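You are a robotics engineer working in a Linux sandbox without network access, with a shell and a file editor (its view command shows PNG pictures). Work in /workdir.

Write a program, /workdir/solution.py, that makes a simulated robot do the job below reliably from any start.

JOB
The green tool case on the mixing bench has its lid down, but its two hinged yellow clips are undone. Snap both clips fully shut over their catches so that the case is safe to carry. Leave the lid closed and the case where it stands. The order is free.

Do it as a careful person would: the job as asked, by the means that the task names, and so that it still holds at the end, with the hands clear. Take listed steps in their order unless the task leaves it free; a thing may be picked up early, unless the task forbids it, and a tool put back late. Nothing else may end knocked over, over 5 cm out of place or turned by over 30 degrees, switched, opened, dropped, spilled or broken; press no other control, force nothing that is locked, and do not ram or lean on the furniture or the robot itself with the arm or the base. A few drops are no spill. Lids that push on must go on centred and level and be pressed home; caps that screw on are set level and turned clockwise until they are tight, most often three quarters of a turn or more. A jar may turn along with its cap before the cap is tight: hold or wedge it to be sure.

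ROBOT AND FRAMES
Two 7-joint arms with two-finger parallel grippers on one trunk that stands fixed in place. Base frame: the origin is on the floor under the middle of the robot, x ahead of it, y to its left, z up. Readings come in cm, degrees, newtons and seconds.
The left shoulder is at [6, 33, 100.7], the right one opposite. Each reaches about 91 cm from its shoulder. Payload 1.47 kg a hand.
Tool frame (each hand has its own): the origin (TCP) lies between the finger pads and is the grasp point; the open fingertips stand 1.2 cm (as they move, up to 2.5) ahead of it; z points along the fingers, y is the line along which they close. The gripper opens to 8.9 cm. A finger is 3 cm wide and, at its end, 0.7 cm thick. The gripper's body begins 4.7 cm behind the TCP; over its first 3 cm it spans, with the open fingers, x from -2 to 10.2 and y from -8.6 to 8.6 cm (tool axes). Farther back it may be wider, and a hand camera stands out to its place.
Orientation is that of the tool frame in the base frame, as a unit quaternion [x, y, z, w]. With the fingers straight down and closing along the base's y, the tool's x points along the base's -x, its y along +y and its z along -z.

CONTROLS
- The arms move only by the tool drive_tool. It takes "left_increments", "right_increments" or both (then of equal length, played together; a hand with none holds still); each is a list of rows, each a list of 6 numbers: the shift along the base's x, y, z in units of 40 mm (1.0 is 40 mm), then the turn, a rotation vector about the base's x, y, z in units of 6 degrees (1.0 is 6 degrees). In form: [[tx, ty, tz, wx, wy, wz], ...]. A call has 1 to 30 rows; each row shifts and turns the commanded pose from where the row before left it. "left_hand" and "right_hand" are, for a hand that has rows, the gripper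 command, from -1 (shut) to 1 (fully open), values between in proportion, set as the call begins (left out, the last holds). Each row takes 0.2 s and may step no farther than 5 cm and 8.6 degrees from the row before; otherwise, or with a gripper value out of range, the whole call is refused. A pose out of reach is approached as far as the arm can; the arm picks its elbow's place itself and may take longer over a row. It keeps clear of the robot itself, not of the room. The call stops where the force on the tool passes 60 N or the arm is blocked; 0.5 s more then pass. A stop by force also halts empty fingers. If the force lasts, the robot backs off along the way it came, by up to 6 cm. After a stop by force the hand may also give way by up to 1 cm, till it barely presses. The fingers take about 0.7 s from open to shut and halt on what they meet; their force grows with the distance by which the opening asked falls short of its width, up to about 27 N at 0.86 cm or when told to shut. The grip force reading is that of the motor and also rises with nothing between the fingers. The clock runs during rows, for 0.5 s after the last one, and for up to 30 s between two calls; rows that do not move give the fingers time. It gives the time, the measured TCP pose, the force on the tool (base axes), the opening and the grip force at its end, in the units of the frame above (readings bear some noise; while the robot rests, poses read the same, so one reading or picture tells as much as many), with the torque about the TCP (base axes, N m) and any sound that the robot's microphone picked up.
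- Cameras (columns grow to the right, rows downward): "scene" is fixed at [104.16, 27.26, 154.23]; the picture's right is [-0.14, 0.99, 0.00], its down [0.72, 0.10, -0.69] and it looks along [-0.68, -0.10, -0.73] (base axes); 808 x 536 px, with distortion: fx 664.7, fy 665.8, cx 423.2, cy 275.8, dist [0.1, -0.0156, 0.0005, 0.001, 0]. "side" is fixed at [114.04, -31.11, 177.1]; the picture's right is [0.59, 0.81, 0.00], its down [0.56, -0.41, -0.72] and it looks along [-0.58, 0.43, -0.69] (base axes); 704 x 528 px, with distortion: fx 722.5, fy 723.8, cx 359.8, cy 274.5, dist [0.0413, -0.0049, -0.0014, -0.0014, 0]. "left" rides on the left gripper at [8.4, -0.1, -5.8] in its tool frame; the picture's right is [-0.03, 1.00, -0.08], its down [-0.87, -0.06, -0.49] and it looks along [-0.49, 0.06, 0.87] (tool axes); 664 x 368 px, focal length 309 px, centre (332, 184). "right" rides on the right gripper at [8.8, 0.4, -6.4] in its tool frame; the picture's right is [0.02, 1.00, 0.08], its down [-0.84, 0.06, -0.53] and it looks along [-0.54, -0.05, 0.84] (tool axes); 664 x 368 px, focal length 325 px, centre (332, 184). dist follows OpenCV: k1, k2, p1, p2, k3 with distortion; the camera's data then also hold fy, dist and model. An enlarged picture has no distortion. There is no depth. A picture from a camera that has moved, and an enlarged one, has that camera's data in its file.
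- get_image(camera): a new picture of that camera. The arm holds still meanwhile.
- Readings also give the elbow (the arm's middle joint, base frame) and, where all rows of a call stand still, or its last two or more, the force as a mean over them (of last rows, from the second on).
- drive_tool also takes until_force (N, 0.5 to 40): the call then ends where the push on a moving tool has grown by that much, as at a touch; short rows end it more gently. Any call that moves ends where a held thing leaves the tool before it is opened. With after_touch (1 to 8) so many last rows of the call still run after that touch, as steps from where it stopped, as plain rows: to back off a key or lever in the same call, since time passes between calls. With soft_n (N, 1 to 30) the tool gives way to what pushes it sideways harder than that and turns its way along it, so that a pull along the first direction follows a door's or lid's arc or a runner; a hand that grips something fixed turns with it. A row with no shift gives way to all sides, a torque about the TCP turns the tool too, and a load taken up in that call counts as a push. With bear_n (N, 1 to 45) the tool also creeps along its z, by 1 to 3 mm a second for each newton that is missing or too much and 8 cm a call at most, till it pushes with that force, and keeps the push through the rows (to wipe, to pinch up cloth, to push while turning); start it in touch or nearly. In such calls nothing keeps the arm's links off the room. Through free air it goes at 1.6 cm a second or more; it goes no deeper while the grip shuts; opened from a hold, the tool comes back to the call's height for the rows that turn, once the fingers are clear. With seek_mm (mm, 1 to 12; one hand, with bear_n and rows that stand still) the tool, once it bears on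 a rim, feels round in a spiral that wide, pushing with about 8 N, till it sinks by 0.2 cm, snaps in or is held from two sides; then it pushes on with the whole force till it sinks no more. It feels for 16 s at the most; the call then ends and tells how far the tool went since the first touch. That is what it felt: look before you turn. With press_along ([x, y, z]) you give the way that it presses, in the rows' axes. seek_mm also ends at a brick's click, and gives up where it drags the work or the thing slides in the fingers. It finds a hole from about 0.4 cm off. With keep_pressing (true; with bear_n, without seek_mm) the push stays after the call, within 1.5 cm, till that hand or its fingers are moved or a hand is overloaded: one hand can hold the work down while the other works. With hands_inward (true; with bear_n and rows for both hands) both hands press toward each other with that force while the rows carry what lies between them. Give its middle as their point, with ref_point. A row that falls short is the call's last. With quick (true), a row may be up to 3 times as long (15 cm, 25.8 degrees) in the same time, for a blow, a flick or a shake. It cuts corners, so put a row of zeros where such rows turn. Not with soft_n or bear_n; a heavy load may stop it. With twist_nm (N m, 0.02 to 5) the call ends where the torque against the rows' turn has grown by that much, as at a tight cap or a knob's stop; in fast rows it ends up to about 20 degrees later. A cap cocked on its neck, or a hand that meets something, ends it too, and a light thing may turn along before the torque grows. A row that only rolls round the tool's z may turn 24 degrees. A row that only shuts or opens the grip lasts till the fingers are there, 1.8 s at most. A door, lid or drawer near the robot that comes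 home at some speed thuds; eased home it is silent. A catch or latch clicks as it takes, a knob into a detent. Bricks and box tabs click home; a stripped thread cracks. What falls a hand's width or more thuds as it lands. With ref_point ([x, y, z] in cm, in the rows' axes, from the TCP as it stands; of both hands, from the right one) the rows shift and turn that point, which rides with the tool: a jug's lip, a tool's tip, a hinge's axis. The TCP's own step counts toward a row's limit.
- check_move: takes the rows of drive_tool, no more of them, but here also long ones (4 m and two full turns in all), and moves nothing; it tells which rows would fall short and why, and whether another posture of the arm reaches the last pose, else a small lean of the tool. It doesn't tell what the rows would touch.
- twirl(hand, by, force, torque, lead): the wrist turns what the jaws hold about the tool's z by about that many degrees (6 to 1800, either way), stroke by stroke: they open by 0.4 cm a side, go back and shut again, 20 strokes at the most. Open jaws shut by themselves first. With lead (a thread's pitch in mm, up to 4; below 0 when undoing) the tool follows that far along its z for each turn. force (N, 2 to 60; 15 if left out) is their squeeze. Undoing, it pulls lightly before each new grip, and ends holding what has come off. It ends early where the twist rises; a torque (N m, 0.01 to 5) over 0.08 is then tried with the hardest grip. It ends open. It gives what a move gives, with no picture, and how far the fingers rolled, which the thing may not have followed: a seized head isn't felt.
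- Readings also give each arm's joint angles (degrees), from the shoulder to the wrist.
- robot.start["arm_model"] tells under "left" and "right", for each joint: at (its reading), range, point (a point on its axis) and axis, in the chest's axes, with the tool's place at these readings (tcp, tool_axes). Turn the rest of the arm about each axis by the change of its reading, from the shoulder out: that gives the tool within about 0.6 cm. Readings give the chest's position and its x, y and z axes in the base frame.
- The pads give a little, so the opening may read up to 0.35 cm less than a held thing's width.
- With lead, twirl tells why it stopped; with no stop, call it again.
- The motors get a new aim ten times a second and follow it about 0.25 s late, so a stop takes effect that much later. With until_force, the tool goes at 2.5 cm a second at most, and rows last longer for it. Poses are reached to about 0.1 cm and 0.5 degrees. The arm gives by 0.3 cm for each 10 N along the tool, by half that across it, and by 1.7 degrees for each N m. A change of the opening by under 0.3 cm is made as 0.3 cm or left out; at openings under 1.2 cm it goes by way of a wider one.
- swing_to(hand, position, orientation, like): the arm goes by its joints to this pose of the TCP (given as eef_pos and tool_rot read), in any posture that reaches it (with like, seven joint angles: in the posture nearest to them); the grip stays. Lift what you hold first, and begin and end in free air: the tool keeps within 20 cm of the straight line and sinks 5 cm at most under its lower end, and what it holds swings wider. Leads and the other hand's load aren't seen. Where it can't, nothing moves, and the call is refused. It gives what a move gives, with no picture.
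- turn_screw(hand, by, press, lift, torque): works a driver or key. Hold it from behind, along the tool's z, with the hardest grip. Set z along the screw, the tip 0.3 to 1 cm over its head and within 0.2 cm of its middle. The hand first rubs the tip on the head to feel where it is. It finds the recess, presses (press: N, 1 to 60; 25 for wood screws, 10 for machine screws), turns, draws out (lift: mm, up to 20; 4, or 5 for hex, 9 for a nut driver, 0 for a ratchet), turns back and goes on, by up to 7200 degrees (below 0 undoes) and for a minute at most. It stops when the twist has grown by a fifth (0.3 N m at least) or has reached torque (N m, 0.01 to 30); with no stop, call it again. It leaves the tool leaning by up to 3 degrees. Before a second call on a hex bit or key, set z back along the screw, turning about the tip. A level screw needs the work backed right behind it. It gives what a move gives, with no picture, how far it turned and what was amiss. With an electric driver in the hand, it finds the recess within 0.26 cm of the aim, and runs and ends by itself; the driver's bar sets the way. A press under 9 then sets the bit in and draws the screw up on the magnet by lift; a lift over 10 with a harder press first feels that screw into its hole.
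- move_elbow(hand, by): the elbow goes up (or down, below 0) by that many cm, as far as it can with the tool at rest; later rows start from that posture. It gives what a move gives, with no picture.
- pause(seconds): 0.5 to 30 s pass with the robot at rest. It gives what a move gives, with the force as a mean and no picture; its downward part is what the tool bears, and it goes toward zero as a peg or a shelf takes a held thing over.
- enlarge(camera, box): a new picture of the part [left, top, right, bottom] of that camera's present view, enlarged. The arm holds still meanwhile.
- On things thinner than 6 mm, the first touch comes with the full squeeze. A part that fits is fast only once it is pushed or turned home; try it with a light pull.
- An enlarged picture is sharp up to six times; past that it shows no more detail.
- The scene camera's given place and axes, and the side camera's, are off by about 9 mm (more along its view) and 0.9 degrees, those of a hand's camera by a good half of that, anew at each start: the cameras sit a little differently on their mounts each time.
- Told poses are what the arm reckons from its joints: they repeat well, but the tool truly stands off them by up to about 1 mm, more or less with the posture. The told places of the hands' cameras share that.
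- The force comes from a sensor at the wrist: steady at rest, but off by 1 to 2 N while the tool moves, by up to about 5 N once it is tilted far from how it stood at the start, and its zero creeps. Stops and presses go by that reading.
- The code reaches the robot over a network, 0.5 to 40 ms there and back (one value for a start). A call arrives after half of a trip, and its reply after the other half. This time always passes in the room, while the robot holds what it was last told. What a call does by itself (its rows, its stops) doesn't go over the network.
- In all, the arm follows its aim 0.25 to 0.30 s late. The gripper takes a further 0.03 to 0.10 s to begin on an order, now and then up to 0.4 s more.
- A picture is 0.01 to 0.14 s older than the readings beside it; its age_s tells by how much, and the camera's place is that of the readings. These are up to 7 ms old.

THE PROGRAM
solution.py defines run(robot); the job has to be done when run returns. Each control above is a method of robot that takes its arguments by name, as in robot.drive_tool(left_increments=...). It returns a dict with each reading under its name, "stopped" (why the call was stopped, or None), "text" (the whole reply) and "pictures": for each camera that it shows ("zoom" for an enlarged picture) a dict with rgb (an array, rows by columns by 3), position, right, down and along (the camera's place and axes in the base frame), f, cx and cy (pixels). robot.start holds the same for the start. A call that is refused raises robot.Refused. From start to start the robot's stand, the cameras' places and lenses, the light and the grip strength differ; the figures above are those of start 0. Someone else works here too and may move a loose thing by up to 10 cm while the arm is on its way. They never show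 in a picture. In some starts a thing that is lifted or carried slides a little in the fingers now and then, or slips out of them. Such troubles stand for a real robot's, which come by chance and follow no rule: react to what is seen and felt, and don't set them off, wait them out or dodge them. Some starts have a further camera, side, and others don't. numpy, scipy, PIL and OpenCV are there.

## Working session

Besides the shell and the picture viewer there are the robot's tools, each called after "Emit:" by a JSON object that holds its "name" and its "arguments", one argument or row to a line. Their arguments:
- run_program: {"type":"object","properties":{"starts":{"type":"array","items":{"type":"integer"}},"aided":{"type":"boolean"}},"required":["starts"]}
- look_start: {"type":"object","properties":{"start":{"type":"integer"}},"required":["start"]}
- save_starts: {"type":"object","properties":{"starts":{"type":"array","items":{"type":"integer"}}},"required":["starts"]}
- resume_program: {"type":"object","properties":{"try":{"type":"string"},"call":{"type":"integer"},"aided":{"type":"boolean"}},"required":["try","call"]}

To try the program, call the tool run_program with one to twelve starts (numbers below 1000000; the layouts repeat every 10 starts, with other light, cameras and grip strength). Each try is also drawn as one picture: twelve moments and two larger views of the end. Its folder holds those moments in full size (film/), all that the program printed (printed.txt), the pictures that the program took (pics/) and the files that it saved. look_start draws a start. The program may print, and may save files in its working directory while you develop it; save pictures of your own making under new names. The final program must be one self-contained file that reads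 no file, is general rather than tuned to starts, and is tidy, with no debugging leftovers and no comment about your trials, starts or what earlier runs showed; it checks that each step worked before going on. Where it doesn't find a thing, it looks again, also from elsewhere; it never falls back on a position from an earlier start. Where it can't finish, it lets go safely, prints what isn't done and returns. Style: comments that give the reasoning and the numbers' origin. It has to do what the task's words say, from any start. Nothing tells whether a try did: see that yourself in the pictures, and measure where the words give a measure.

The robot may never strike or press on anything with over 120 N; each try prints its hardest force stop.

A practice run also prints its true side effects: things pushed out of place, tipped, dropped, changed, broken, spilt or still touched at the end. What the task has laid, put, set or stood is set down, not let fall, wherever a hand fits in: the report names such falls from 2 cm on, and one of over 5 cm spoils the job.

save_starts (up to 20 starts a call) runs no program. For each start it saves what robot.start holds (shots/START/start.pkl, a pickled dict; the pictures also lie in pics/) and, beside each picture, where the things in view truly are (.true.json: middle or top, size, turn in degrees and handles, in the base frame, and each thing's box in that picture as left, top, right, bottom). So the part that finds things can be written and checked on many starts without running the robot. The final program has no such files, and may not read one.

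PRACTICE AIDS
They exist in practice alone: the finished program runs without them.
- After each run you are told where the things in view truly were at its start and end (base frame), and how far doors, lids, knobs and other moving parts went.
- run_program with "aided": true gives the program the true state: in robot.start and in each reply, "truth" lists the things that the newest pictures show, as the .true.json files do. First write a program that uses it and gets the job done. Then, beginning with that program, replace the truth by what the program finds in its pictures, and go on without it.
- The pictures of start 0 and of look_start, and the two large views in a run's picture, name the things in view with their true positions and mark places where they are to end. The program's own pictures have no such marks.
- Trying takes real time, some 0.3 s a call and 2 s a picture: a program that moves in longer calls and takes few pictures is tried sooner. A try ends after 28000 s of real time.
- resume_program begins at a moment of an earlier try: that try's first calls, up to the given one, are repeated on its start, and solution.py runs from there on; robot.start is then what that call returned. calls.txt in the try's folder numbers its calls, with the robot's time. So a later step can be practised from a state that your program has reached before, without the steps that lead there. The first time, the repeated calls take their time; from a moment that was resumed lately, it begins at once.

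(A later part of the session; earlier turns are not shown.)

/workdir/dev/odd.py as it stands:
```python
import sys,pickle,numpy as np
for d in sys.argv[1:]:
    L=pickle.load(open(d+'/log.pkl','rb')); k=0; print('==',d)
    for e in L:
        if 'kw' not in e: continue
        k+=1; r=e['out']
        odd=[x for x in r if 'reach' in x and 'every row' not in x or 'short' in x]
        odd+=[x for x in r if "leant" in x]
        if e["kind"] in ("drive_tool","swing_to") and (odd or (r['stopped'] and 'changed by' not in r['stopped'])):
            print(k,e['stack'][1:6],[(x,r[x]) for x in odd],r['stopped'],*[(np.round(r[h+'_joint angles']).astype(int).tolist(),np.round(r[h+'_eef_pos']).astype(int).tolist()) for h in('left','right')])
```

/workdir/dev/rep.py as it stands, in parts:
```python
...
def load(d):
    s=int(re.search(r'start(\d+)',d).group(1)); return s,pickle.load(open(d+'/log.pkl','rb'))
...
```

Emit:
{"name": "run_program", "arguments": {
  "starts": [10,20,15,25,17,27,11,12],
  "aided": true
}}

```text
start 10: the program ran to its end; ended at 18 s after 6 calls; force stops 0; side effects: none; picture: runs/022_start10/film.png
truly, at the start (base frame, cm): tiler's case left latch middle [55.6, 23.4, 91.1], turned to 80.0 degrees (shut 0.0, open 80.0); tiler's case right latch middle [75.3, 18.0, 91.1], turned to 80.0 degrees (shut 0.0, open 80.0); mixing scale tare button middle [41.3, 54.1, 87.9], slid to -0.0 (shut 0.0, open 0.2); tiler's case lid middle [69.2, 34.4, 95.5], turned to -0.0 degrees (shut 0.0, open 105.0); tiler's case middle [69.3, 34.6, 89.4], turned -15.0 degrees; mixing scale middle [40.0, 64.2, 86.9], turned -25.0 degrees
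truly, at the end (base frame, cm): tiler's case left latch middle [55.6, 23.4, 91.1], turned to 80.0 degrees (shut 0.0, open 80.0); tiler's case right latch middle [75.3, 18.0, 91.1], turned to 80.0 degrees (shut 0.0, open 80.0); tiler's case lid middle [69.2, 34.4, 95.5], turned to -0.0 degrees (shut 0.0, open 105.0); tiler's case middle [69.3, 34.6, 89.4], turned -15.0 degrees; mixing scale tare button middle [41.3, 54.1, 87.9], slid to -0.0 (shut 0.0, open 0.2)
truly, parts that move: tiler's case left latch turns from 0 (shut) to 80 (open) degrees: 80 at the start, 80 to 80 on the way, 80 at the end; tiler's case right latch turns from 0 (shut) to 80 (open) degrees: 80 at the start, 80 to 80 on the way, 80 at the end; mixing scale tare button slides from 0 (shut) to 2 (open) mm: -0 at the start, -0 to -0 on the way, -0 at the end; tiler's case lid turns from 0 (shut) to 105 (open) degrees: -0 at the start, -0 to -0 on the way, -0 at the end
Stopping: the robot refused a call (it found no way there; nothing moved).
NOT DONE: the left clip isn't shut.
NOT DONE: the right clip isn't shut.

start 20: the program ran to its end; ended at 18 s after 6 calls; force stops 0; side effects: board lifter mast is still touched; picture: runs/022_start20/film.png
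truly, at the start (base frame, cm): tiler's case left latch middle [55.6, 23.4, 91.1], turned to 80.0 degrees (shut 0.0, open 80.0); tiler's case right latch middle [75.3, 18.0, 91.1], turned to 80.0 degrees (shut 0.0, open 80.0); mixing scale tare button middle [41.3, 54.1, 87.9], slid to -0.0 (shut 0.0, open 0.2); tiler's case lid middle [69.2, 34.4, 95.5], turned to -0.0 degrees (shut 0.0, open 105.0); tiler's case middle [69.3, 34.6, 89.4], turned -15.0 degrees; mixing scale middle [40.0, 64.2, 86.9], turned -25.0 degrees
truly, at the end (base frame, cm): tiler's case left latch middle [55.6, 23.4, 91.1], turned to 80.0 degrees (shut 0.0, open 80.0); tiler's case right latch middle [75.3, 18.0, 91.1], turned to 80.0 degrees (shut 0.0, open 80.0); tiler's case lid middle [69.2, 34.4, 95.5], turned to -0.0 degrees (shut 0.0, open 105.0); tiler's case middle [69.3, 34.6, 89.4], turned -15.0 degrees; mixing scale tare button middle [41.3, 54.1, 87.9], slid to -0.0 (shut 0.0, open 0.2)
truly, parts that move: tiler's case left latch turns from 0 (shut) to 80 (open) degrees: 80 at the start, 80 to 80 on the way, 80 at the end; tiler's case right latch turns from 0 (shut) to 80 (open) degrees: 80 at the start, 80 to 80 on the way, 80 at the end; mixing scale tare button slides from 0 (shut) to 2 (open) mm: -0 at the start, -0 to -0 on the way, -0 at the end; tiler's case lid turns from 0 (shut) to 105 (open) degrees: -0 at the start, -0 to -0 on the way, -0 at the end
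Stopping: the robot refused a call (it found no way there; nothing moved).
NOT DONE: the left clip isn't shut.
NOT DONE: the right clip isn't shut.

start 15: the program ran to its end; ended at 195 s after 114 calls; force stops 0; side effects: none; picture: runs/022_start15/film.png
truly, at the start (base frame, cm): tiler's case left latch middle [62.8, 9.7, 90.6], turned to 80.0 degrees (shut 0.0, open 80.0); tiler's case right latch middle [74.8, -6.8, 90.6], turned to 80.0 degrees (shut 0.0, open 80.0); mixing scale tare button middle [42.2, 34.8, 87.4], slid to -0.0 (shut 0.0, open 0.2); mixing scale middle [52.0, 37.8, 86.4], turned -105.0 degrees
truly, at the end (base frame, cm): tiler's case left latch middle [64.2, 10.7, 92.1], turned to 0.0 degrees (shut 0.0, open 80.0); tiler's case right latch middle [76.2, -5.7, 92.1], turned to 0.0 degrees (shut 0.0, open 80.0); tiler's case lid middle [80.2, 9.8, 94.9], turned to -0.0 degrees (shut 0.0, open 105.0); tiler's case middle [80.4, 9.9, 88.9], turned -54.0 degrees; paint pot middle [100.1, 27.0, 91.0], turned 58.0 degrees; primer pot middle [88.5, 41.0, 90.5], turned 14.0 degrees; orange sponge middle [111.9, 12.9, 87.5]; plaster pot middle [74.5, 47.6, 90.0], turned 74.0 degrees
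truly, parts that move: tiler's case left latch turns from 0 (shut) to 80 (open) degrees: 80 at the start, -0 to 80 on the way, 0 at the end; tiler's case right latch turns from 0 (shut) to 80 (open) degrees: 80 at the start, -0 to 80 on the way, 0 at the end; mixing scale tare button slides from 0 (shut) to 2 (open) mm: -0 at the start, -0 to -0 on the way, -0 at the end; tiler's case lid turns from 0 (shut) to 105 (open) degrees: -0 at the start, -0 to -0 on the way, -0 at the end; paddle mixer head turns from 0 (shut) to 60 (open) degrees: 60 at the start, 60 to 60 on the way, 60 at the end
The left clip is shut.
The right clip is shut.

start 25: the program ran to its end; ended at 181 s after 107 calls; force stops 0; side effects: none; picture: runs/022_start25/film.png
truly, at the start (base frame, cm): tiler's case left latch middle [62.8, 9.7, 90.6], turned to 80.0 degrees (shut 0.0, open 80.0); tiler's case right latch middle [74.8, -6.8, 90.6], turned to 80.0 degrees (shut 0.0, open 80.0); mixing scale tare button middle [42.2, 34.8, 87.4], slid to -0.0 (shut 0.0, open 0.2); mixing scale middle [52.0, 37.8, 86.4], turned -105.0 degrees
truly, at the end (base frame, cm): tiler's case left latch middle [64.2, 10.7, 92.1], turned to 0.0 degrees (shut 0.0, open 80.0); tiler's case right latch middle [76.2, -5.7, 92.1], turned to 0.0 degrees (shut 0.0, open 80.0); tiler's case lid middle [80.2, 9.8, 94.9], turned to -0.0 degrees (shut 0.0, open 105.0); paint pot middle [100.1, 27.0, 91.0], turned 58.0 degrees; tiler's case middle [80.4, 9.9, 88.9], turned -54.0 degrees; primer pot middle [88.5, 41.0, 90.5], turned 14.0 degrees; plaster pot middle [74.5, 47.6, 90.0], turned 74.0 degrees; orange sponge middle [111.9, 12.9, 87.5]; mixing scale middle [52.0, 37.8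, 86.4], turned -105.0 degrees
truly, parts that move: tiler's case left latch turns from 0 (shut) to 80 (open) degrees: 80 at the start, -0 to 80 on the way, 0 at the end; tiler's case right latch turns from 0 (shut) to 80 (open) degrees: 80 at the start, -0 to 80 on the way, 0 at the end; mixing scale tare button slides from 0 (shut) to 2 (open) mm: -0 at the start, -0 to -0 on the way, -0 at the end; tiler's case lid turns from 0 (shut) to 105 (open) degrees: -0 at the start, -0 to -0 on the way, -0 at the end
The left clip is shut.
The right clip is shut.

start 17: the program ran to its end; ended at 195 s after 117 calls; force stops 0; side effects: none; picture: runs/022_start17/film.png
truly, at the start (base frame, cm): tiler's case left latch middle [51.9, -11.7, 90.2], turned to 80.0 degrees (shut 0.0, open 80.0); tiler's case right latch middle [67.4, -24.9, 90.2], turned to 80.0 degrees (shut 0.0, open 80.0); tiler's case lid middle [68.8, -7.5, 94.5], turned to -0.0 degrees (shut 0.0, open 105.0)
truly, at the end (base frame, cm): tiler's case left latch middle [53.0, -10.4, 91.6], turned to 0.0 degrees (shut 0.0, open 80.0); tiler's case right latch middle [68.6, -23.5, 91.6], turned to 0.0 degrees (shut 0.0, open 80.0); tiler's case lid middle [68.8, -7.5, 94.5], turned to -0.0 degrees (shut 0.0, open 105.0); tiler's case middle [68.9, -7.3, 88.4], turned -40.0 degrees; primer pot middle [90.8, 9.3, 90.1], turned -53.0 degrees; mixing scale tare button middle [60.1, 22.6, 87.0], slid to -0.0 (shut 0.0, open 0.2); paint pot middle [99.0, -7.8, 90.6], turned 19.0 degrees; plaster pot middle [87.1, 28.9, 89.6], turned -24.0 degrees; mixing scale middle [62.4, 32.6, 85.9], turned -45.0 degrees; mug middle [59.2, -60.9, 79.8], turned 16.0 degrees; orange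 sponge middle [98.4, -22.0, 87.1]
truly, parts that move: tiler's case left latch turns from 0 (shut) to 80 (open) degrees: 80 at the start, -0 to 80 on the way, 0 at the end; tiler's case right latch turns from 0 (shut) to 80 (open) degrees: 80 at the start, -0 to 80 on the way, 0 at the end; tiler's case lid turns from 0 (shut) to 105 (open) degrees: -0 at the start, -0 to -0 on the way, -0 at the end; mixing scale tare button slides from 0 (shut) to 2 (open) mm: -0 at the start, -0 to -0 on the way, -0 at the end
The left clip is shut.
The right clip is shut.

start 27: the program ran to its end; ended at 191 s after 116 calls; force stops 0; side effects: none; picture: runs/022_start27/film.png
truly, at the start (base frame, cm): tiler's case left latch middle [51.9, -11.7, 90.2], turned to 80.0 degrees (shut 0.0, open 80.0); tiler's case right latch middle [67.4, -24.9, 90.2], turned to 80.0 degrees (shut 0.0, open 80.0); mixing scale tare button middle [60.1, 22.6, 87.0], slid to -0.0 (shut 0.0, open 0.2); tiler's case lid middle [68.8, -7.5, 94.5], turned to -0.0 degrees (shut 0.0, open 105.0); tiler's case middle [68.9, -7.3, 88.4], turned -40.0 degrees; mixing scale middle [62.4, 32.6, 85.9], turned -45.0 degrees
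truly, at the end (base frame, cm): tiler's case left latch middle [53.0, -10.4, 91.6], turned to 0.0 degrees (shut 0.0, open 80.0); tiler's case right latch middle [68.6, -23.6, 91.6], turned to 0.0 degrees (shut 0.0, open 80.0); tiler's case lid middle [68.8, -7.5, 94.5], turned to -0.0 degrees (shut 0.0, open 105.0); tiler's case middle [68.9, -7.3, 88.4], turned -40.0 degrees; primer pot middle [90.8, 9.3, 90.1], turned -53.0 degrees; mixing scale tare button middle [60.1, 22.6, 87.0], slid to -0.0 (shut 0.0, open 0.2); paint pot middle [99.0, -7.8, 90.6], turned 19.0 degrees; plaster pot middle [87.1, 28.9, 89.6], turned -24.0 degrees; mixing scale middle [62.4, 32.6, 85.9], turned -45.0 degrees; mug middle [59.2, -60.9, 79.8], turned 16.0 degrees; orange sponge middle [98.4, -22.0, 87.1]
truly, parts that move: tiler's case left latch turns from 0 (shut) to 80 (open) degrees: 80 at the start, 0 to 80 on the way, 0 at the end; tiler's case right latch turns from 0 (shut) to 80 (open) degrees: 80 at the start, -0 to 80 on the way, 0 at the end; mixing scale tare button slides from 0 (shut) to 2 (open) mm: -0 at the start, -0 to -0 on the way, -0 at the end; tiler's case lid turns from 0 (shut) to 105 (open) degrees: -0 at the start, -0 to -0 on the way, -0 at the end
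The left clip is shut.
The right clip is shut.

start 11: the program ran to its end; ended at 449 s after 322 calls; force stops 0; side effects: none; picture: runs/022_start11/film.png
truly, at the start (base frame, cm): tiler's case left latch middle [66.3, -0.2, 92.1], turned to 80.0 degrees (shut 0.0, open 80.0); tiler's case right latch middle [51.3, -13.9, 92.1], turned to 80.0 degrees (shut 0.0, open 80.0); mixing scale tare button middle [60.8, 9.8, 88.9], slid to -0.0 (shut 0.0, open 0.2); mixing scale middle [64.3, 19.4, 87.9], turned -53.0 degrees; tiler's case lid middle [68.3, -17.5, 96.4], turned to -0.0 degrees (shut 0.0, open 105.0); tiler's case middle [68.5, -17.6, 90.4], turned -138.0 degrees
truly, at the end (base frame, cm): tiler's case left latch middle [67.3, -1.5, 93.6], turned to 0.0 degrees (shut 0.0, open 80.0); tiler's case right latch middle [52.2, -15.3, 93.6], turned to 0.0 degrees (shut 0.0, open 80.0); tiler's case lid middle [68.1, -17.5, 96.4], turned to -0.0 degrees (shut 0.0, open 105.0); tiler's case middle [68.3, -17.7, 90.4], turned -137.0 degrees; mixing scale tare button middle [60.8, 9.8, 88.9], slid to -0.0 (shut 0.0, open 0.2); mixing scale middle [64.3, 19.4, 87.9], turned -53.0 degrees
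truly, parts that move: tiler's case left latch turns from 0 (shut) to 80 (open) degrees: 80 at the start, 0 to 80 on the way, 0 at the end; tiler's case right latch turns from 0 (shut) to 80 (open) degrees: 80 at the start, -0 to 80 on the way, 0 at the end; mixing scale tare button slides from 0 (shut) to 2 (open) mm: -0 at the start, -0 to -0 on the way, -0 at the end; tiler's case lid turns from 0 (shut) to 105 (open) degrees: -0 at the start, -0 to -0 on the way, -0 at the end
The left clip: something stands close behind the case.
The left clip: it isn't seen upright.
The left clip: no hand can stand over it.
The left clip: something stands close behind the case.
The left clip: no hand can stand over it.
The left clip: no hand can stand over it.
The right clip: it isn't seen upright.
The right clip: it doesn't click.
The right clip: the robot refused a call (it found no way there; nothing moved).
The right clip: it doesn't click.
The right clip: the robot refused a call (it found no way there; nothing moved).
The right clip: the robot refused a call (it found no way there; nothing moved).
NOT DONE: the left clip isn't shut.
NOT DONE: the right clip isn't shut.

start 12: the program ran to its end; ended at 220 s after 119 calls; force stops 0; side effects: none; picture: runs/022_start12/film.png
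truly, at the start (base frame, cm): tiler's case left latch middle [32.5, -43.2, 90.2], turned to 80.0 degrees (shut 0.0, open 80.0); tiler's case right latch middle [18.4, -58.0, 90.2], turned to 80.0 degrees (shut 0.0, open 80.0); tiler's case lid middle [35.7, -60.3, 94.6], turned to -0.0 degrees (shut 0.0, open 105.0); mixing scale tare button middle [48.1, -36.0, 87.0], slid to -0.0 (shut 0.0, open 0.2); tiler's case middle [35.9, -60.5, 88.5], turned -134.0 degrees; mixing scale middle [57.6, -32.2, 86.0], turned -100.0 degrees
truly, at the end (base frame, cm): tiler's case left latch middle [33.6, -44.5, 91.7], turned to 0.0 degrees (shut 0.0, open 80.0); tiler's case right latch middle [19.7, -59.4, 91.7], turned to 0.0 degrees (shut 0.0, open 80.0); tiler's case lid middle [35.7, -60.4, 94.6], turned to -0.0 degrees (shut 0.0, open 105.0); tiler's case middle [35.8, -60.5, 88.5], turned -133.0 degrees
truly, parts that move: tiler's case left latch turns from 0 (shut) to 80 (open) degrees: 80 at the start, 0 to 80 on the way, 0 at the end; tiler's case right latch turns from 0 (shut) to 80 (open) degrees: 80 at the start, -0 to 80 on the way, 0 at the end; tiler's case lid turns from 0 (shut) to 105 (open) degrees: -0 at the start, -0 to -0 on the way, -0 at the end; mixing scale tare button slides from 0 (shut) to 2 (open) mm: -0 at the start, -0 to -0 on the way, -0 at the end
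The right clip: the arms can't take it between them.
The right clip: the arms can't take it between them.
The left clip is shut.
The right clip is shut.
```

```bash
cd /workdir/dev; python3 odd.py ../runs/022_start* | cut -c1-330 | grep -v '^== .*XX'; cat > loads.py <<'E'
import sys,pickle,numpy as np
for d in sys.argv[1:]:
    L=pickle.load(open(d+'/log.pkl','rb')); out=[]; cur=[]
    for e in L+[{'stack':[]}]:
        if {'squeeze','pin_and_twist'}&set(e.get('stack',[])): cur.append(e)
        elif cur:
            H=[k[:-11] for k in cur[0]['kw'] if k.endswith('_increments')]; n=[i for i,x in enumerate(cur) if x['out'].get('heard')]
            pre=cur[:n[0]+1] if n else cur
            out.append('%s %d steps %s %s'%('tw' if 'pin_and_twist' in cur[0]['stack'] else 'sq',len(cur),[round(max(np.hypot(*x['out'][h+'_wrist_force'][:2]) for x in pre)) for h in H],'click' if n else 'NO')); cur=[]
    print(d[8:],*out,sep=' | ')
E
python3 loads.py ../runs/02[12]_start*
```

```text
== ../runs/022_start10
5 ['drive', 'travel', 'move', 'get_ready'] [('the right forearm leant on something, up to 40 N', '')] stopped in row 4 (right hand): the arm was blocked (forearm on something outside); the commanded pose is now the measured one ([8, 1, -8, 148, 0, -81, 0], [56, 33, 121]) ([61, 9, -34, 87, 12, 78, -78], [52, -3, 110])
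== ../runs/022_start11
== ../runs/022_start12
108 ['drive', 'nudge', 'let_go', 'shut_by_twisting', 'shut'] [] stopped in row 7 (right hand): the held thing left the tool; the commanded pose is now the measured one ([69, 48, -11, 79, -29, -15, 33], [39, -42, 98]) ([-51, -28, -11, 144, 8, 76, -10], [22, -55, 95])
== ../runs/022_start15
== ../runs/022_start17
== ../runs/022_start20
5 ['drive', 'travel', 'move', 'get_ready'] [('the right forearm leant on something, up to 29 N', '')] stopped in row 3 (right hand): the arm was blocked (forearm on something outside); the commanded pose is now the measured one ([6, 1, -6, 148, 0, -81, 0], [56, 33, 121]) ([50, 10, -26, 82, 7, 85, -80], [53, -7, 111])
== ../runs/022_start25
== ../runs/022_start27
021_start0 | sq 14 steps [12, 18] click | sq 15 steps [13, 16] click
022_start10
022_start11 | sq 23 steps [13, 20] click | sq 14 steps [16, 21] click | sq 45 steps [49, 42] NO | sq 45 steps [50, 42] NO
022_start12 | sq 11 steps [14, 17] click | tw 21 steps [9, 7] click
022_start15 | sq 16 steps [26, 29] click | sq 16 steps [13, 20] click
022_start17 | sq 11 steps [9, 13] click | sq 21 steps [21, 22] click
022_start20
022_start25 | sq 11 steps [10, 14] click | sq 16 steps [12, 16] click
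022_start27 | sq 12 steps [14, 17] click | sq 17 steps [16, 16] click
```

```bash
cd /workdir/dev; cat p1_head.py; cat p3_arms.py
```

```text
"""Snap both clips of the green tool case shut.

Each clip is hinged at its lower end and hangs out nearly level. Shut fingers reach
under it, raise it and press it over its catch. The case slides under a much smaller
push than a catch takes, so the other hand backs the lid's rear edge meanwhile. Where
only one arm reaches, one of its fingers pins the lid while the wrist twists the other
finger into the clip. A clip counts as shut once it has clicked and is seen upright.

Units: cm, degrees, newtons. The case's own frame has its origin in the plane of the
lid's top, above the middle between the clips' hinges; x points from the clips to the
rear, y along the hinges and z up.
"""
from collections import namedtuple
from contextlib import suppress
from itertools import product

import cv2
import numpy as np
from scipy.spatial.transform import Rotation

UP = np.array([0.0, 0.0, 1.0])
LEVEL = np.array([1.0, 1.0, 0.0])
HANDS = ("left", "right")
CLIPS = ("left", "right")

# The case's nominal shape in its own frame. Its place, height and scale are found anew
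# from the pictures and by touch.
FRONT, REAR, HALF_WIDTH, HEIGHT, ROUNDING = 0.6, 24.6, 17.2, 10.1, 1.1
LABEL_X, LABEL_HALF_DEPTH, LABEL_HALF_WIDTH = 12.5, 1.45, 7.75
CLIP_Y = {"left": 10.2, "right": -10.2}
HINGE_Z, CLIP_LENGTH, CLIP_HALF_WIDTH, CLIP_HALF_THICKNESS = -5.3, 3.8, 1.5, 0.2


def unit(v):
    return v / np.linalg.norm(v, axis=-1, keepdims=True)



# ------------------------------------------------------------------ moving the arms

MOST_LAG = 3.4  # an arm stops as blocked once it lags 3.7 cm behind its aim
MOST_PUSH = 50  # more than the 42 N of the stiffest catch, and short of the 60 N that stop an arm
# In the tool's frame, by the arm model: the middles of the last two joints, and the hand's camera.
FLANGE, WRIST, CAMERA = np.array([[0, 0, -24.7], [-7.6, 0, -24.7], [8.5, 0, -6]])


class Trouble(Exception):
    """A step didn't work out."""


class Pose(namedtuple("Pose", "position rotation")):
    @classmethod
    def putting(cls, tool_point, place, rotation):
        return cls(place - rotation.apply(tool_point), rotation)

    def point(self, tool_point):
        return self.position + self.rotation.apply(tool_point)

    def shifted(self, shift):
        return Pose(self.position + shift, self.rotation)

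    def way_to(self, other):
        turn = other.rotation * self.rotation.inv()
        return np.r_[other.position - self.position, turn.as_rotvec(degrees=True)]


def pointing(heading, dip):
    """Fingers along that heading and so far below level, with the camera on the upper side."""
    return Rotation.from_euler("ZYZ", [heading, 90 + dip, 180], degrees=True)


def increments(ways):
    """Rows in cm and degrees for each hand, in drive_tool's units of 4 cm and 6 degrees."""
    return {f"{hand}_increments": (np.array(rows) / [4, 4, 4, 6, 6, 6]).tolist()
            for hand, rows in ways.items()}


class Arms:
    """The robot with its newest readings. A leg is a dict of the pose each hand is to reach."""

    def __init__(self, robot):
        self.robot = robot
        self.reading = dict(robot.start)
        self.model = robot.start["arm_model"]
        chest, axes = np.array(robot.start["chest position"]), np.array(robot.start["chest axes"])
        self.shoulder = {hand: chest + self.model[hand]["point"][1] @ axes for hand in HANDS}
        self.grip = dict.fromkeys(HANDS, -1)
        self.clicked = False
        # The clearest finding so far; one counts once half of the fingers' outline shows.
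        self.mount_error = dict.fromkeys(HANDS, (0.5, (0, 0)))
        self.away = []  # the hands that have left their rest, in that order
        self.way_out = []  # the legs that lead them back into free air

    def pose(self, hand):
        return Pose(np.array(self.reading[f"{hand}_eef_pos"]),
                    Rotation.from_quat(self.reading[f"{hand}_tool_rot"]))

    def force(self, hand):
        return np.array(self.reading[f"{hand}_wrist_force"])

    def call(self, control, **arguments):
        try:
            reply = getattr(self.robot, control)(**arguments)
        except self.robot.Refused as refusal:
            raise Trouble(f"the robot refused a call ({refusal})") from None
        self.reading.update(reply)
        self.clicked |= "click" in str(reply.get("heard"))
        return reply

    def look(self, camera):
        view = View(self.call("get_image", camera=camera)["pictures"][camera])
        if camera in HANDS:
            self.mount_error[camera] = max(self.mount_error[camera], view.mount_error(self.pose(camera)))
            view.eye += self.mount_error[camera][1] @ view.axes[:2]
        return view

    def drive(self, ways, **options):
        """Play the rows; tells whether something stopped them."""
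        grips = {f"{hand}_hand": self.grip[hand] for hand in ways}
        return bool(self.call("drive_tool", **increments(ways), **grips, **options)["stopped"])

    def stand_still(self):
        """A second's rest, for the fingers to arrive and the forces to be read as a mean."""
        self.drive({hand: np.zeros((5, 6)) for hand in HANDS})

    def can_reach(self, *legs):
        ways = {}
        for hand in legs[0]:
            poses = [self.pose(hand)] + [leg[hand] for leg in legs]
            ways[hand] = [a.way_to(b) for a, b in zip(poses, poses[1:])]
        return "every row is in reach" in self.call("check_move", **increments(ways))["text"]

    def confirm(self, leg):
        for hand, pose in leg.items():
            miss = self.pose(hand).way_to(pose)
            if np.linalg.norm(miss[:3]) > 0.8 or np.linalg.norm(miss[3:]) > 4:  # 8 times the usual
                raise Trouble(f"the {hand} hand fell short")

    def travel(self, leg, step, **options):
        """Go straight to the leg's poses, by that step a row; tells whether something stopped the hands."""
        ways = {hand: self.pose(hand).way_to(pose) for hand, pose in leg.items()}
        count = 1 + int(max(max(np.linalg.norm(way[:3]) / step, np.linalg.norm(way[3:]) / 5)
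                            for way in ways.values()))
        for done in range(0, count, 30):
            rows = {hand: [way / count] * min(30, count - done) for hand, way in ways.items()}
            if self.drive(rows, **options):
                return True
        self.confirm(leg)
        return False

    def move(self, *legs, step=2.0):
        for leg in legs:
            if self.travel(leg, step):
                raise Trouble("a hand met something on its way")

    def feel(self, hand, pose, step=0.25):
        """Creep toward the pose; tells whether the hand touched something.

        A moving hand's force reading is off by up to 2 N, so only two stops at one place are a touch.
        """
        last_stop = np.inf
        while self.travel({hand: pose}, step, until_force=3):
            if np.linalg.norm(self.pose(hand).position - last_stop) < 0.3:
                return True
            last_stop = self.pose(hand).position
        return False

    def heading(self, hand, place):
        x, y, _ = place - self.shoulder[hand]
        return np.degrees(np.arctan2(y, x))

    def swing(self, hand, pose, elbow=90, wrist=45):
        """Go by the joints into the plain posture: elbow up, and the roll joints far from their limits."""
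        turn = self.model[hand]["axis"][0][2] * self.heading(hand, pose.point(FLANGE))
        self.call("swing_to", hand=hand, position=pose.position.tolist(),
                  orientation=pose.rotation.as_quat().tolist(), like=[float(turn), 15, 0, elbow, 0, wrist, 0])
        self.confirm({hand: pose})

    def rest(self, hand, heading=0):
        """Tucked in, with the hand pointing away from the shoulder and a little up.

        By the arm model that bends the elbow to 147 degrees, so the forearm is at its lowest
        where the elbow passes over the shoulder, while the wrist stays higher than the case.
        """
        rotation = pointing(heading, -22)
        return Pose(self.shoulder[hand] + rotation.apply([0, 0, 54]), rotation)

    def fold(self, hand):
        self.swing(hand, self.rest(hand), elbow=147, wrist=-80)

    def get_ready(self):
        """Tuck each arm in where it stands before turning it ahead: things may hang low over the robot."""
        for hand in HANDS:
            place, rotation = self.pose(hand)
            axis, roll = np.array(self.model[hand]["axis"][6]), self.model[hand]["at"][6]
            # Half of the roll comes first, so that the last joint turns away from its limit.
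            unrolled = Pose(place, Rotation.from_rotvec(-roll / 2 * axis, degrees=True) * rotation)
            with suppress(Trouble):  # the swing finishes what the rows leave
                self.move({hand: unrolled}, {hand: self.rest(hand, self.heading(hand, place))})
            self.fold(hand)

    def reach_out(self, leg, headroom):
        """From rest to above the leg's poses."""
        for hand, pose in leg.items():
            self.away.append(hand)
            self.swing(hand, pose.shifted(headroom * UP))
        self.way_out.append({hand: self.pose(hand) for hand in leg})

    def approach(self, leg):
        """Go to poses that the hands are to pass again on their way out."""
        self.move(leg)
        self.way_out.append(leg)

    def withdraw(self):
        while self.way_out:
            with suppress(Trouble):  # each leg leads further out, so the next is still worth going
                self.move(self.way_out.pop())
        self.grip = dict.fromkeys(HANDS, -1)
        while self.away:
            with suppress(Trouble):  # the hand is in free air already
                self.fold(self.away.pop())


class Press:
    """Hands that bear on the case, each with one point of its fingers, steered by their forces.

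    Make it while they are free and turned as they will be, since that is their sensors' zero.
    Its arrays have a row for each hand.
    """

    def __init__(self, arms, spots):
        self.arms, self.spots = arms, spots
        arms.stand_still()
        self.zero = np.array([arms.force(hand) for hand in spots])
        self.lag = np.zeros_like(self.zero)  # the arms are springs: how far each aims past its place
        self.twisted = 0.0

    def contacts(self):
        return np.array([self.arms.pose(hand).point(spot) for hand, spot in self.spots.items()])

    def pushes(self):
        return self.zero - [self.arms.force(hand) for hand in self.spots]

    def nudge(self, shifts, twist=0.0, rows=1):
        """Shift the points and twist the first hand about its own; two still rows then steady the forces."""
        before, ways = self.contacts(), {}
        for hand, shift, contact, turn in zip(self.spots, shifts, before, (twist * UP, 0 * UP)):
            swing = np.cross(np.radians(turn), self.arms.pose(hand).position - contact)
            ways[hand] = [np.r_[shift + swing, turn] / rows] * rows + [np.zeros(6)] * 2
        if self.arms.drive(ways):
            self.lag[:], self.twisted = 0, 0  # a stop takes the load off
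            raise Trouble("the robot broke off the push")
        self.lag += shifts - (self.contacts() - before)
        self.twisted += twist

    def close_in(self, ways, most):
        """Step each hand along its way until it touches; tells whether all of them do."""
        for _ in range(round(most / 0.15)):
            free = (self.pushes() * ways).sum(1, keepdims=True) < 2.5  # a clip swings under 1 N
            if not free.any():
                return True
            self.nudge(0.15 * ways * free)
        return False

    def steer(self, shortfall, drift, twist=0.0):
        """One step against the pushes' shortfall and the points' drift. An arm takes 10 to 50 N a cm."""
        lag = self.lag + np.clip(0.025 * shortfall - 0.4 * drift, -0.3, 0.3)
        lag /= np.maximum(1, np.linalg.norm(lag, axis=1, keepdims=True) / MOST_LAG)
        self.nudge(lag - self.lag, twist)

    def let_go(self, *shifts):
        """Ease off with all hands together, so that none shoves the case, and draw them away."""
        with suppress(Trouble):
            self.nudge(-self.lag, -self.twisted / 2, rows=8)  # half of a twist goes into the wrist's give
        leg = {hand: self.arms.pose(hand).shifted(shift) for hand, shift in zip(self.spots, shifts)}
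        if self.arms.travel(leg, step=1):  # the robot halts once when a thing leaves its open jaws
            self.arms.move(leg, step=1)
```

```bash
cd /workdir/dev; cat p4_job.py; cat build.sh; cat tail.py
```

```text
# ------------------------------------------------------------------ finding the case

# Points of the shut fingers in the tool's frame: they are 3 cm wide, 1.4 cm thick together,
# and end 2.43 cm ahead of the TCP.
UPPER_TIP, LOWER_TIP = np.array([1.5, 0, 2.43]), np.array([-1.5, 0, 2.43])
FINGER_THICKNESS = 0.7
# Where to look in turn if the first pictures don't lead to the case.
SEARCH_PLACES = ([60, 0, 96], [50, -45, 96], [50, 45, 96], [20, -75, 96], [20, 75, 96])


def convincing(views, case):
    """Whether the pictures show a clip and a good stretch of the lid where they should be."""
    return (sum(evidence(view, case, "box", "label") for view in views) > 7
            and sum(evidence(view, case, *CLIPS) for view in views) > 6)


def look_down_on(arms, place):
    """Bring the nearer hand's camera over the place; gives that hand and its picture."""
    hand = min(HANDS, key=lambda h: np.linalg.norm(place - arms.shoulder[h]))
    # Steeper when near, which keeps the wrist off the shoulder.
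    steepness = np.interp(np.linalg.norm(place - arms.shoulder[hand]), [27, 70], [90, 45])
    rotation = pointing(arms.heading(hand, place), steepness)
    arms.withdraw()
    # This tool point is 36 cm from the camera, amid the part of its picture that the fingers leave free.
    arms.reach_out({hand: Pose.putting([-5, 0, 27], place, rotation)}, headroom=0)
    return hand, arms.look(hand)


def touch_lid(arms, hand, case):
    """The height of the lid's top. A close picture gives it to within some 2 cm."""
    onto = Pose.putting(LOWER_TIP, case.at(6, 0, 0), arms.pose(hand).rotation)
    arms.move({hand: onto.shifted(5 * UP)})
    if not arms.feel(hand, onto.shifted(-4 * UP)):
        raise Trouble("the lid isn't where it was seen")
    return arms.pose(hand).point(LOWER_TIP)[2]


def find_case(arms, views):
    for place in (None, *SEARCH_PLACES):
        try:
            if place:
                views = [look_down_on(arms, place)[1], arms.look("scene")]
            case = best_fit(views, guesses_anywhere(), top_known=False)
            hand, close = look_down_on(arms, case.at(6, 0, 0))
            case = best_fit([close], np.vstack([guesses_near(case), guesses_anywhere()]), top_known=False)
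            if convincing([close], case):
                case = case._replace(top=touch_lid(arms, hand, case))
                arms.withdraw()
                return best_fit([close], guesses_near(case), top_known=True)
        except Trouble as trouble:
            print(f"Looking again: {trouble}.")
            arms.withdraw()
    raise Trouble("the case is nowhere to be seen")


# ------------------------------------------------------------------ choosing how to stand

# How a hand comes at its spot on the case: y along the case, the fingers' yaw from the case's
# inward direction, and their slope below level as seen along the hinges.
Stance = namedtuple("Stance", "hand y yaw slope")

# The way of the upper fingertip edge, out from and above the hinge: in under the open clip, up
# past its middle, and in near its top, where it has the most leverage.
WAY_DOWN, UNDER, RAISED, PRESS_HEIGHT = ((6.4, 1.5), (6.0, -1.4)), (2.9, -1.4), (2.1, 2.3), 3.5
# The fingers' underside lies on the lid's rear edge 1.5 cm from their end.
HOOK = LOWER_TIP - [0, 0, 1.5]


def dip(stance):
    return np.degrees(np.arctan(np.tan(np.radians(stance.slope)) * np.cos(np.radians(stance.yaw))))


def leading_side(stance):
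    """From the middle of the shut fingers to the side that their yaw turns toward the rear."""
    return np.array([0, FINGER_THICKNESS * np.clip(stance.yaw / 30, -1, 1), 0])


def lifting_pose(case, stance, out, up):
    return Pose.putting(UPPER_TIP + leading_side(stance), case.at(-out, stance.y, HINGE_Z + up),
                        pointing(case.yaw + stance.yaw, dip(stance)))


def hooking_pose(case, stance, gap):
    return Pose.putting(HOOK - leading_side(stance), case.at(REAR + gap, stance.y, 0),
                        pointing(case.yaw + stance.yaw, dip(stance)))


def hovering(pose):
    """Drawn back from that pose so far that its camera sees where the fingers will go."""
    return Pose(pose.point([4, 0, -12]), pose.rotation)


def strain(arms, hand, pose):
    """0 for an easy pose, rising as the arm has to stretch out or to fold up.

    By the arm model the wrist lies 7.6 cm beside the flange and at most 64.9 cm from the shoulder.
    """
    reach = pose.point(FLANGE) - arms.shoulder[hand]
    x, y, z = pose.rotation.apply(reach, inverse=True)
    stretch = np.hypot(np.hypot(x, y) - 7.6, z)
    if stretch > 64:
        return np.inf
    return (max(0, stretch - 54) / 3) ** 2 + (max(0, 32 - np.hypot(*reach[:2])) / 4) ** 2


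def lifting_stances(arms, case, clip):
    """Cost and stance, best first. Under 30 degrees of dip the hand would near the bench."""
    stances = [Stance(hand, CLIP_Y[clip], yaw, slope)
               for hand, yaw, slope in product(HANDS, range(-45, 46, 15), (35, 42, 50, 58))]
    return sorted((strain(arms, s.hand, lifting_pose(case, s, 0, PRESS_HEIGHT))
                   + strain(arms, s.hand, hovering(lifting_pose(case, s, *RAISED)))
                   + (s.yaw / 30) ** 2 + ((s.slope - 50) / 15) ** 2, s)
                  for s in stances if dip(s) >= 30)


def hooking_stances(arms, case, clip):
    """Cost and stance, best first. Under 35 degrees of dip the hand would near the lid."""
    stances = [Stance(*values) for values in
               product(HANDS, range(-14, 15, 4), range(-60, 61, 20), (45, 54, 62, 70, 78))]
    return sorted((strain(arms, s.hand, hooking_pose(case, s, 1)) + ((s.y - CLIP_Y[clip]) / 5) ** 2
                   + (s.yaw / 40) ** 2 + ((s.slope - 62) / 12) ** 2, s)
                  for s in stances if dip(s) >= 35 and abs(s.y - CLIP_Y[clip]) < 13)


def crowding(arms, poses):
    """0 while the arms keep well apart as seen from above, and the holder's wrist clears the pusher."""
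    along = np.linspace(0, 1, 8)[:, None]
    first, second = (LEVEL * (arms.shoulder[hand] * (1 - along) + pose.point(FLANGE) * along)
                     for hand, pose in poses.items())
    pushing, holding = poses.values()
    gaps = np.array([np.linalg.norm(first[:, None] - second, axis=-1).min(),
                     np.linalg.norm(pushing.point(CAMERA) - holding.point(WRIST))])
    return ((np.maximum(0, 26 - gaps) / 4) ** 2).sum()


def squeeze_ways(contacts):
    """How the hands push for each newton between them: toward each other, the holder also down."""
    line = unit(LEVEL * (contacts[1] - contacts[0]))
    return np.array([line, -line - 0.3 * UP])


def sag(arms, case, poses):
    """0 if both arms can give 42 N to the clip; an arm stops once it lags 3.7 cm behind its aim."""
    lags = []
    for (hand, pose), way in zip(poses.items(), squeeze_ways([p.position for p in poses.values()])):
        push, reach = 42 * way / abs(way @ case.inward), pose.position - arms.shoulder[hand]
        fingers = pose.rotation.apply(UP)
        # Measured give in cm a newton: of the shoulder by the reach squared, and of the wrist.
        lags.append(1e-5 * np.cross(np.cross(reach, push), reach)
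                    + 0.05 * push - 0.04 * (push @ fingers) * fingers)
    return (max(0, np.linalg.norm(lags, axis=1).max() - 3) / 0.25) ** 2


def hover_leg(case, pusher, holder):
    return {holder.hand: hovering(hooking_pose(case, holder, 1)),
            pusher.hand: hovering(lifting_pose(case, pusher, *RAISED))}


def choose_stances(arms, case, clip, barred):
    """The best pusher and holder that the arms can take up together."""
    lifts, hooks = lifting_stances(arms, case, clip), hooking_stances(arms, case, clip)
    pairs = []
    for hand in HANDS:
        for (lift_cost, pusher), (hook_cost, holder) in product(
                [(cost, s) for cost, s in lifts if s.hand == hand][:6],
                [(cost, s) for cost, s in hooks if s.hand != hand and s.y not in barred][:30]):
            leg = {pusher.hand: lifting_pose(case, pusher, 0, PRESS_HEIGHT),
                   holder.hand: hooking_pose(case, holder, 1)}
            pairs.append((lift_cost + hook_cost + crowding(arms, leg) + sag(arms, case, leg), pusher, holder, leg))
    pairs = [pair[1:] for pair in sorted(pairs) if np.isfinite(pair[0])]
    if not pairs:
        raise Trouble("the arms can't take it between them")
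    arms.reach_out(hover_leg(case, *pairs[0][:2]), headroom=3)
    for pusher, holder, leg in pairs[:40]:
        hover = hover_leg(case, pusher, holder)
        under = {pusher.hand: lifting_pose(case, pusher, *UNDER)}
        if arms.can_reach(hover, {**leg, **under}, leg):
            arms.approach(hover)
            return pusher, holder
    raise Trouble("the arms can't take it between them")


def pin(side):
    """The corner of a wide open finger that stands on the lid, on that side (along y) of the clip."""
    return np.array([1.5, -side * 8.9 / 2, 1.2])


def straddling_pose(case, clip):
    """Open jaws along the lid's front edge: one finger on the lid, the other before the raised clip.

    The yaw and the tilt set that other finger 2.5 cm further out and 2 cm lower, and the
    pitch makes it meet the clip's top edge. Under load the hand settles up to 0.9 cm toward
    the pin, so the finger starts a little outside of the clip's middle.
    """
    side = -np.sign(CLIP_Y[clip])
    rotation = pointing(case.yaw - 16 * side, 90) * Rotation.from_euler("XY", [13 * side, -12], degrees=True)
    return Pose.putting(pin(side), case.at(FRONT + 0.8, CLIP_Y[clip] + 7.8 * side, 0), rotation)


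def steadying_leg(arms, case, clip, hand):
    """That hand's fingertips on the end of the lid far from the clip; empty if it can't reach."""
    spots = [case.at(x, -14 * np.sign(CLIP_Y[clip]), 0) for x in (4, 12, 20)]
    poses = [Pose.putting(LOWER_TIP, spot, pointing(arms.heading(hand, spot), steepness))
             for spot, steepness in product(spots, (65, 50, 35, 25))]
    pose = min(poses, key=lambda pose: strain(arms, hand, pose))
    return {hand: pose} if np.isfinite(strain(arms, hand, pose)) else {}


# ------------------------------------------------------------------ shutting a clip

def hook_rear_edge(arms, case, holder):
    """Let the fingers down behind the lid; false if there is no room."""
    for gap in (0.9, 1.7, 0.4):  # the cameras place the edge to within 0.5 cm
        behind = hooking_pose(case, holder, gap)
        arms.move({holder.hand: behind.shifted(4 * UP)})
        if not arms.feel(holder.hand, behind):
            return True
    return False


def raise_clip(arms, case, pusher):
    """Swing the clip up to a little short of its catch."""
    if any(arms.feel(pusher.hand, lifting_pose(case, pusher, *spot), step=0.4) for spot in WAY_DOWN):
        raise Trouble("something is in the way in front of it")
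    arms.move(*({pusher.hand: lifting_pose(case, pusher, *spot)} for spot in (UNDER, RAISED)), step=0.4)


def squeeze(press):
    """Press the clip and the rear edge toward each other, a little harder with each step."""
    start = press.contacts()
    ways = squeeze_ways(start)
    for _ in range(45):
        moved = press.contacts() - start
        closed = (moved * ways * LEVEL).sum() / 2
        drift = moved - closed * ways * LEVEL
        if closed > 1.2 or np.linalg.norm(drift, axis=1).max() > 1.5:  # going home takes 0.5 cm a hand
            raise Trouble("a hand slipped")
        load, clicked = press.pushes()[0] @ ways[0], press.arms.clicked
        press.steer(min(load + 5, MOST_PUSH) * ways - press.pushes(), drift)
        if clicked and load > 6:  # that last step, after the click, pressed it home
            return
    raise Trouble("it doesn't click")


def pin_and_twist(press, case, side):
    """Bear down on the lid, then twist about the pin so that the other finger drives the clip home.

    A second hand on the lid keeps the case from turning along. The hands hold their places,
    except that the first is left to settle sideways.
    """
    start, axes = press.contacts(), case.axes.as_matrix()
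    by_force = np.array([[0, 1, 1], [0, 0, 1]])[:len(start)]
    loads = np.array([MOST_PUSH, 30])[:len(start)]
    for step in range(40):  # 16 steps to load, then a degree each; the stiffest catch takes some 12
        moved = (press.contacts() - start) @ axes
        if (np.abs(moved) > [1.2, 1.8, 0.6]).any():
            raise Trouble("a finger slipped on the lid")
        shortfall = (-np.outer(np.minimum(4 * step + 4, loads), UP) - press.pushes()) @ axes
        clicked = press.arms.clicked
        press.steer((shortfall * by_force) @ axes.T, (moved * (1 - by_force)) @ axes.T, side * (step >= 16))
        if clicked:
            return
    raise Trouble("it doesn't click")


class Job:
    """What is known of the case, and the two ways of shutting a clip."""

    def __init__(self, arms):
        self.arms = arms
        self.case = None
        self.barred = set()  # places on the rear edge with no room behind them

    def look_again(self, hands):
        """Find the case anew from close by, since it may have been moved; gives the pictures."""
        views = [self.arms.look(hand) for hand in hands]
        self.case = best_fit(views, guesses_near(self.case), top_known=True)
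        if not convincing(views, self.case):
            self.case = None
            raise Trouble("the case isn't where it was")
        return views

    def check_upright(self, clip, hover):
        self.arms.move(hover)
        views = self.look_again(hover)
        # Half of its outline has to show, and the pictures give its lean to about 10 degrees.
        if sum(evidence(view, self.case, clip) for view in views) < 6 or getattr(self.case, clip) > 20:
            self.arms.clicked = False
            raise Trouble("it isn't seen upright")

    def shut_by_squeezing(self, clip):
        arms = self.arms
        pusher, holder = choose_stances(arms, self.case, clip, self.barred)
        self.look_again(HANDS)
        case = self.case
        press = Press(arms, {pusher.hand: UPPER_TIP + leading_side(pusher),
                             holder.hand: HOOK - leading_side(holder)})
        if not hook_rear_edge(arms, case, holder):
            self.barred.add(holder.y)
            raise Trouble("something stands close behind the case")
        raise_clip(arms, case, pusher)
        try:
            if not press.close_in(np.outer([1, -1], case.inward), most=2.7):
                raise Trouble("the fingers don't meet the case")
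            press.nudge(np.outer([1, 0], (PRESS_HEIGHT - RAISED[1]) * UP - 0.4 * case.inward), rows=4)
            squeeze(press)
        finally:
            press.let_go(-2.5 * case.inward, 4 * UP + 0.5 * case.inward)
        self.check_upright(clip, hover_leg(case, pusher, holder))

    def shut_by_twisting(self, clip):
        arms, side = self.arms, -np.sign(CLIP_Y[clip])
        cost, pusher = min((cost + strain(arms, stance.hand, straddling_pose(self.case, clip).shifted(5 * UP)),
                            stance) for cost, stance in lifting_stances(arms, self.case, clip))
        if not np.isfinite(cost):
            raise Trouble("no hand can stand over it")
        hand = pusher.hand
        hover = {hand: hovering(lifting_pose(self.case, pusher, *RAISED))}
        arms.reach_out(hover, headroom=3)
        arms.approach(hover)
        self.look_again(hover)
        case = self.case
        press = Press(arms, {hand: UPPER_TIP + leading_side(pusher)})
        raise_clip(arms, case, pusher)
        # The fingers end up against the clip, whether the case stands fast or yields a little.
        # Its face is then 0.3 cm out from its hinge, which places the lid's edge better than a camera.
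        press.close_in(case.inward, most=1.8)
        error = (press.contacts()[0] - case.at(-0.3, 0, 0)) @ case.inward
        arms.move(hover)

        leg = {hand: straddling_pose(case, clip).shifted(error * case.inward)}
        arms.grip[hand] = 1  # against their stop, the jaws bear more than their motor could
        arms.approach({hand: leg[hand].shifted(5 * UP)})
        helper = steadying_leg(arms, case, clip, "right" if hand == "left" else "left")
        if helper:
            arms.reach_out(helper, headroom=8)
        press = Press(arms, {hand: pin(side), **dict.fromkeys(helper, LOWER_TIP)})
        try:
            touched = all(arms.feel(h, pose.shifted(-0.7 * UP)) for h, pose in {**helper, **leg}.items())
            if not touched or np.abs(press.contacts()[:, 2] - case.top).max() > 0.35:
                raise Trouble("the fingers don't come down on the lid")
            pin_and_twist(press, case, side)
        finally:
            press.let_go(5 * UP - case.inward, 5 * UP)
        arms.grip[hand] = -1
        self.check_upright(clip, hover)

    def shut(self, clip):
        """Tells whether the clip could be shut."""
        self.arms.clicked = False
        squeezing, twisting = self.shut_by_squeezing, self.shut_by_twisting
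        for method in (squeezing, squeezing, twisting, squeezing, twisting, twisting):
            self.case = self.case or find_case(self.arms, [self.arms.look("scene")])
            try:
                method(clip)
                return True
            except Trouble as trouble:
                print(f"The {clip} clip: {trouble}.")
            finally:
                self.arms.withdraw()
        return False


def run(robot):
    arms = Arms(robot)
    job = Job(arms)
    shut = dict.fromkeys(CLIPS, False)
    try:
        arms.get_ready()
        job.case = find_case(arms, [View(picture) for picture in robot.start["pictures"].values()])
        for clip in CLIPS:
            shut[clip] = job.shut(clip)
    except Trouble as trouble:
        print(f"Stopping: {trouble}.")
        arms.withdraw()
    for clip in CLIPS:
        print(f"The {clip} clip is shut." if shut[clip] else f"NOT DONE: the {clip} clip isn't shut.")
cd /workdir/dev; cat p1_head.py p2_vision.py p3_arms.py p4_job.py > sol.py; cp sol.py ../solution.py; [ "$1" = final ] || cat tail.py >> ../solution.py; python3 -c "import sol"
python3 lint.py


# ---- development logging
import pickle, sys, time
LOG = []
class _Proxy:
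    def __init__(s, r): s._r = r; s.start = r.start; s.Refused = r.Refused
    def __getattr__(s, name):
        fn = getattr(s._r, name)
        def call(**kw):
            fr = sys._getframe(1); st = []
            while fr and fr.f_code.co_name != 'run': st.append(fr.f_code.co_name); fr = fr.f_back
            o = fn(**kw)
            LOG.append(dict(kind=name, stack=st, kw=kw, out={k: v for k, v in o.items() if k != 'pictures'}))
            return o
        return call
def _spy(name):
    fn = globals()[name]
    def w(*a, **k):
        r = fn(*a, **k)
        LOG.append(dict(kind=name, out=[tuple(x) if isinstance(x, tuple) else x for x in r] if isinstance(r, tuple) else r))
        return r
    globals()[name] = w
for _n in ('best_fit', 'choose_stances', 'touch_lid'): _spy(_n)
_run = run
def run(robot):
    LOG.append(dict(kind='start', stack=[], out={k: v for k, v in robot.start.items() if k != 'pictures'}))
    try: _run(_Proxy(robot))
    finally: pickle.dump(LOG, open('log.pkl', 'wb'))
```

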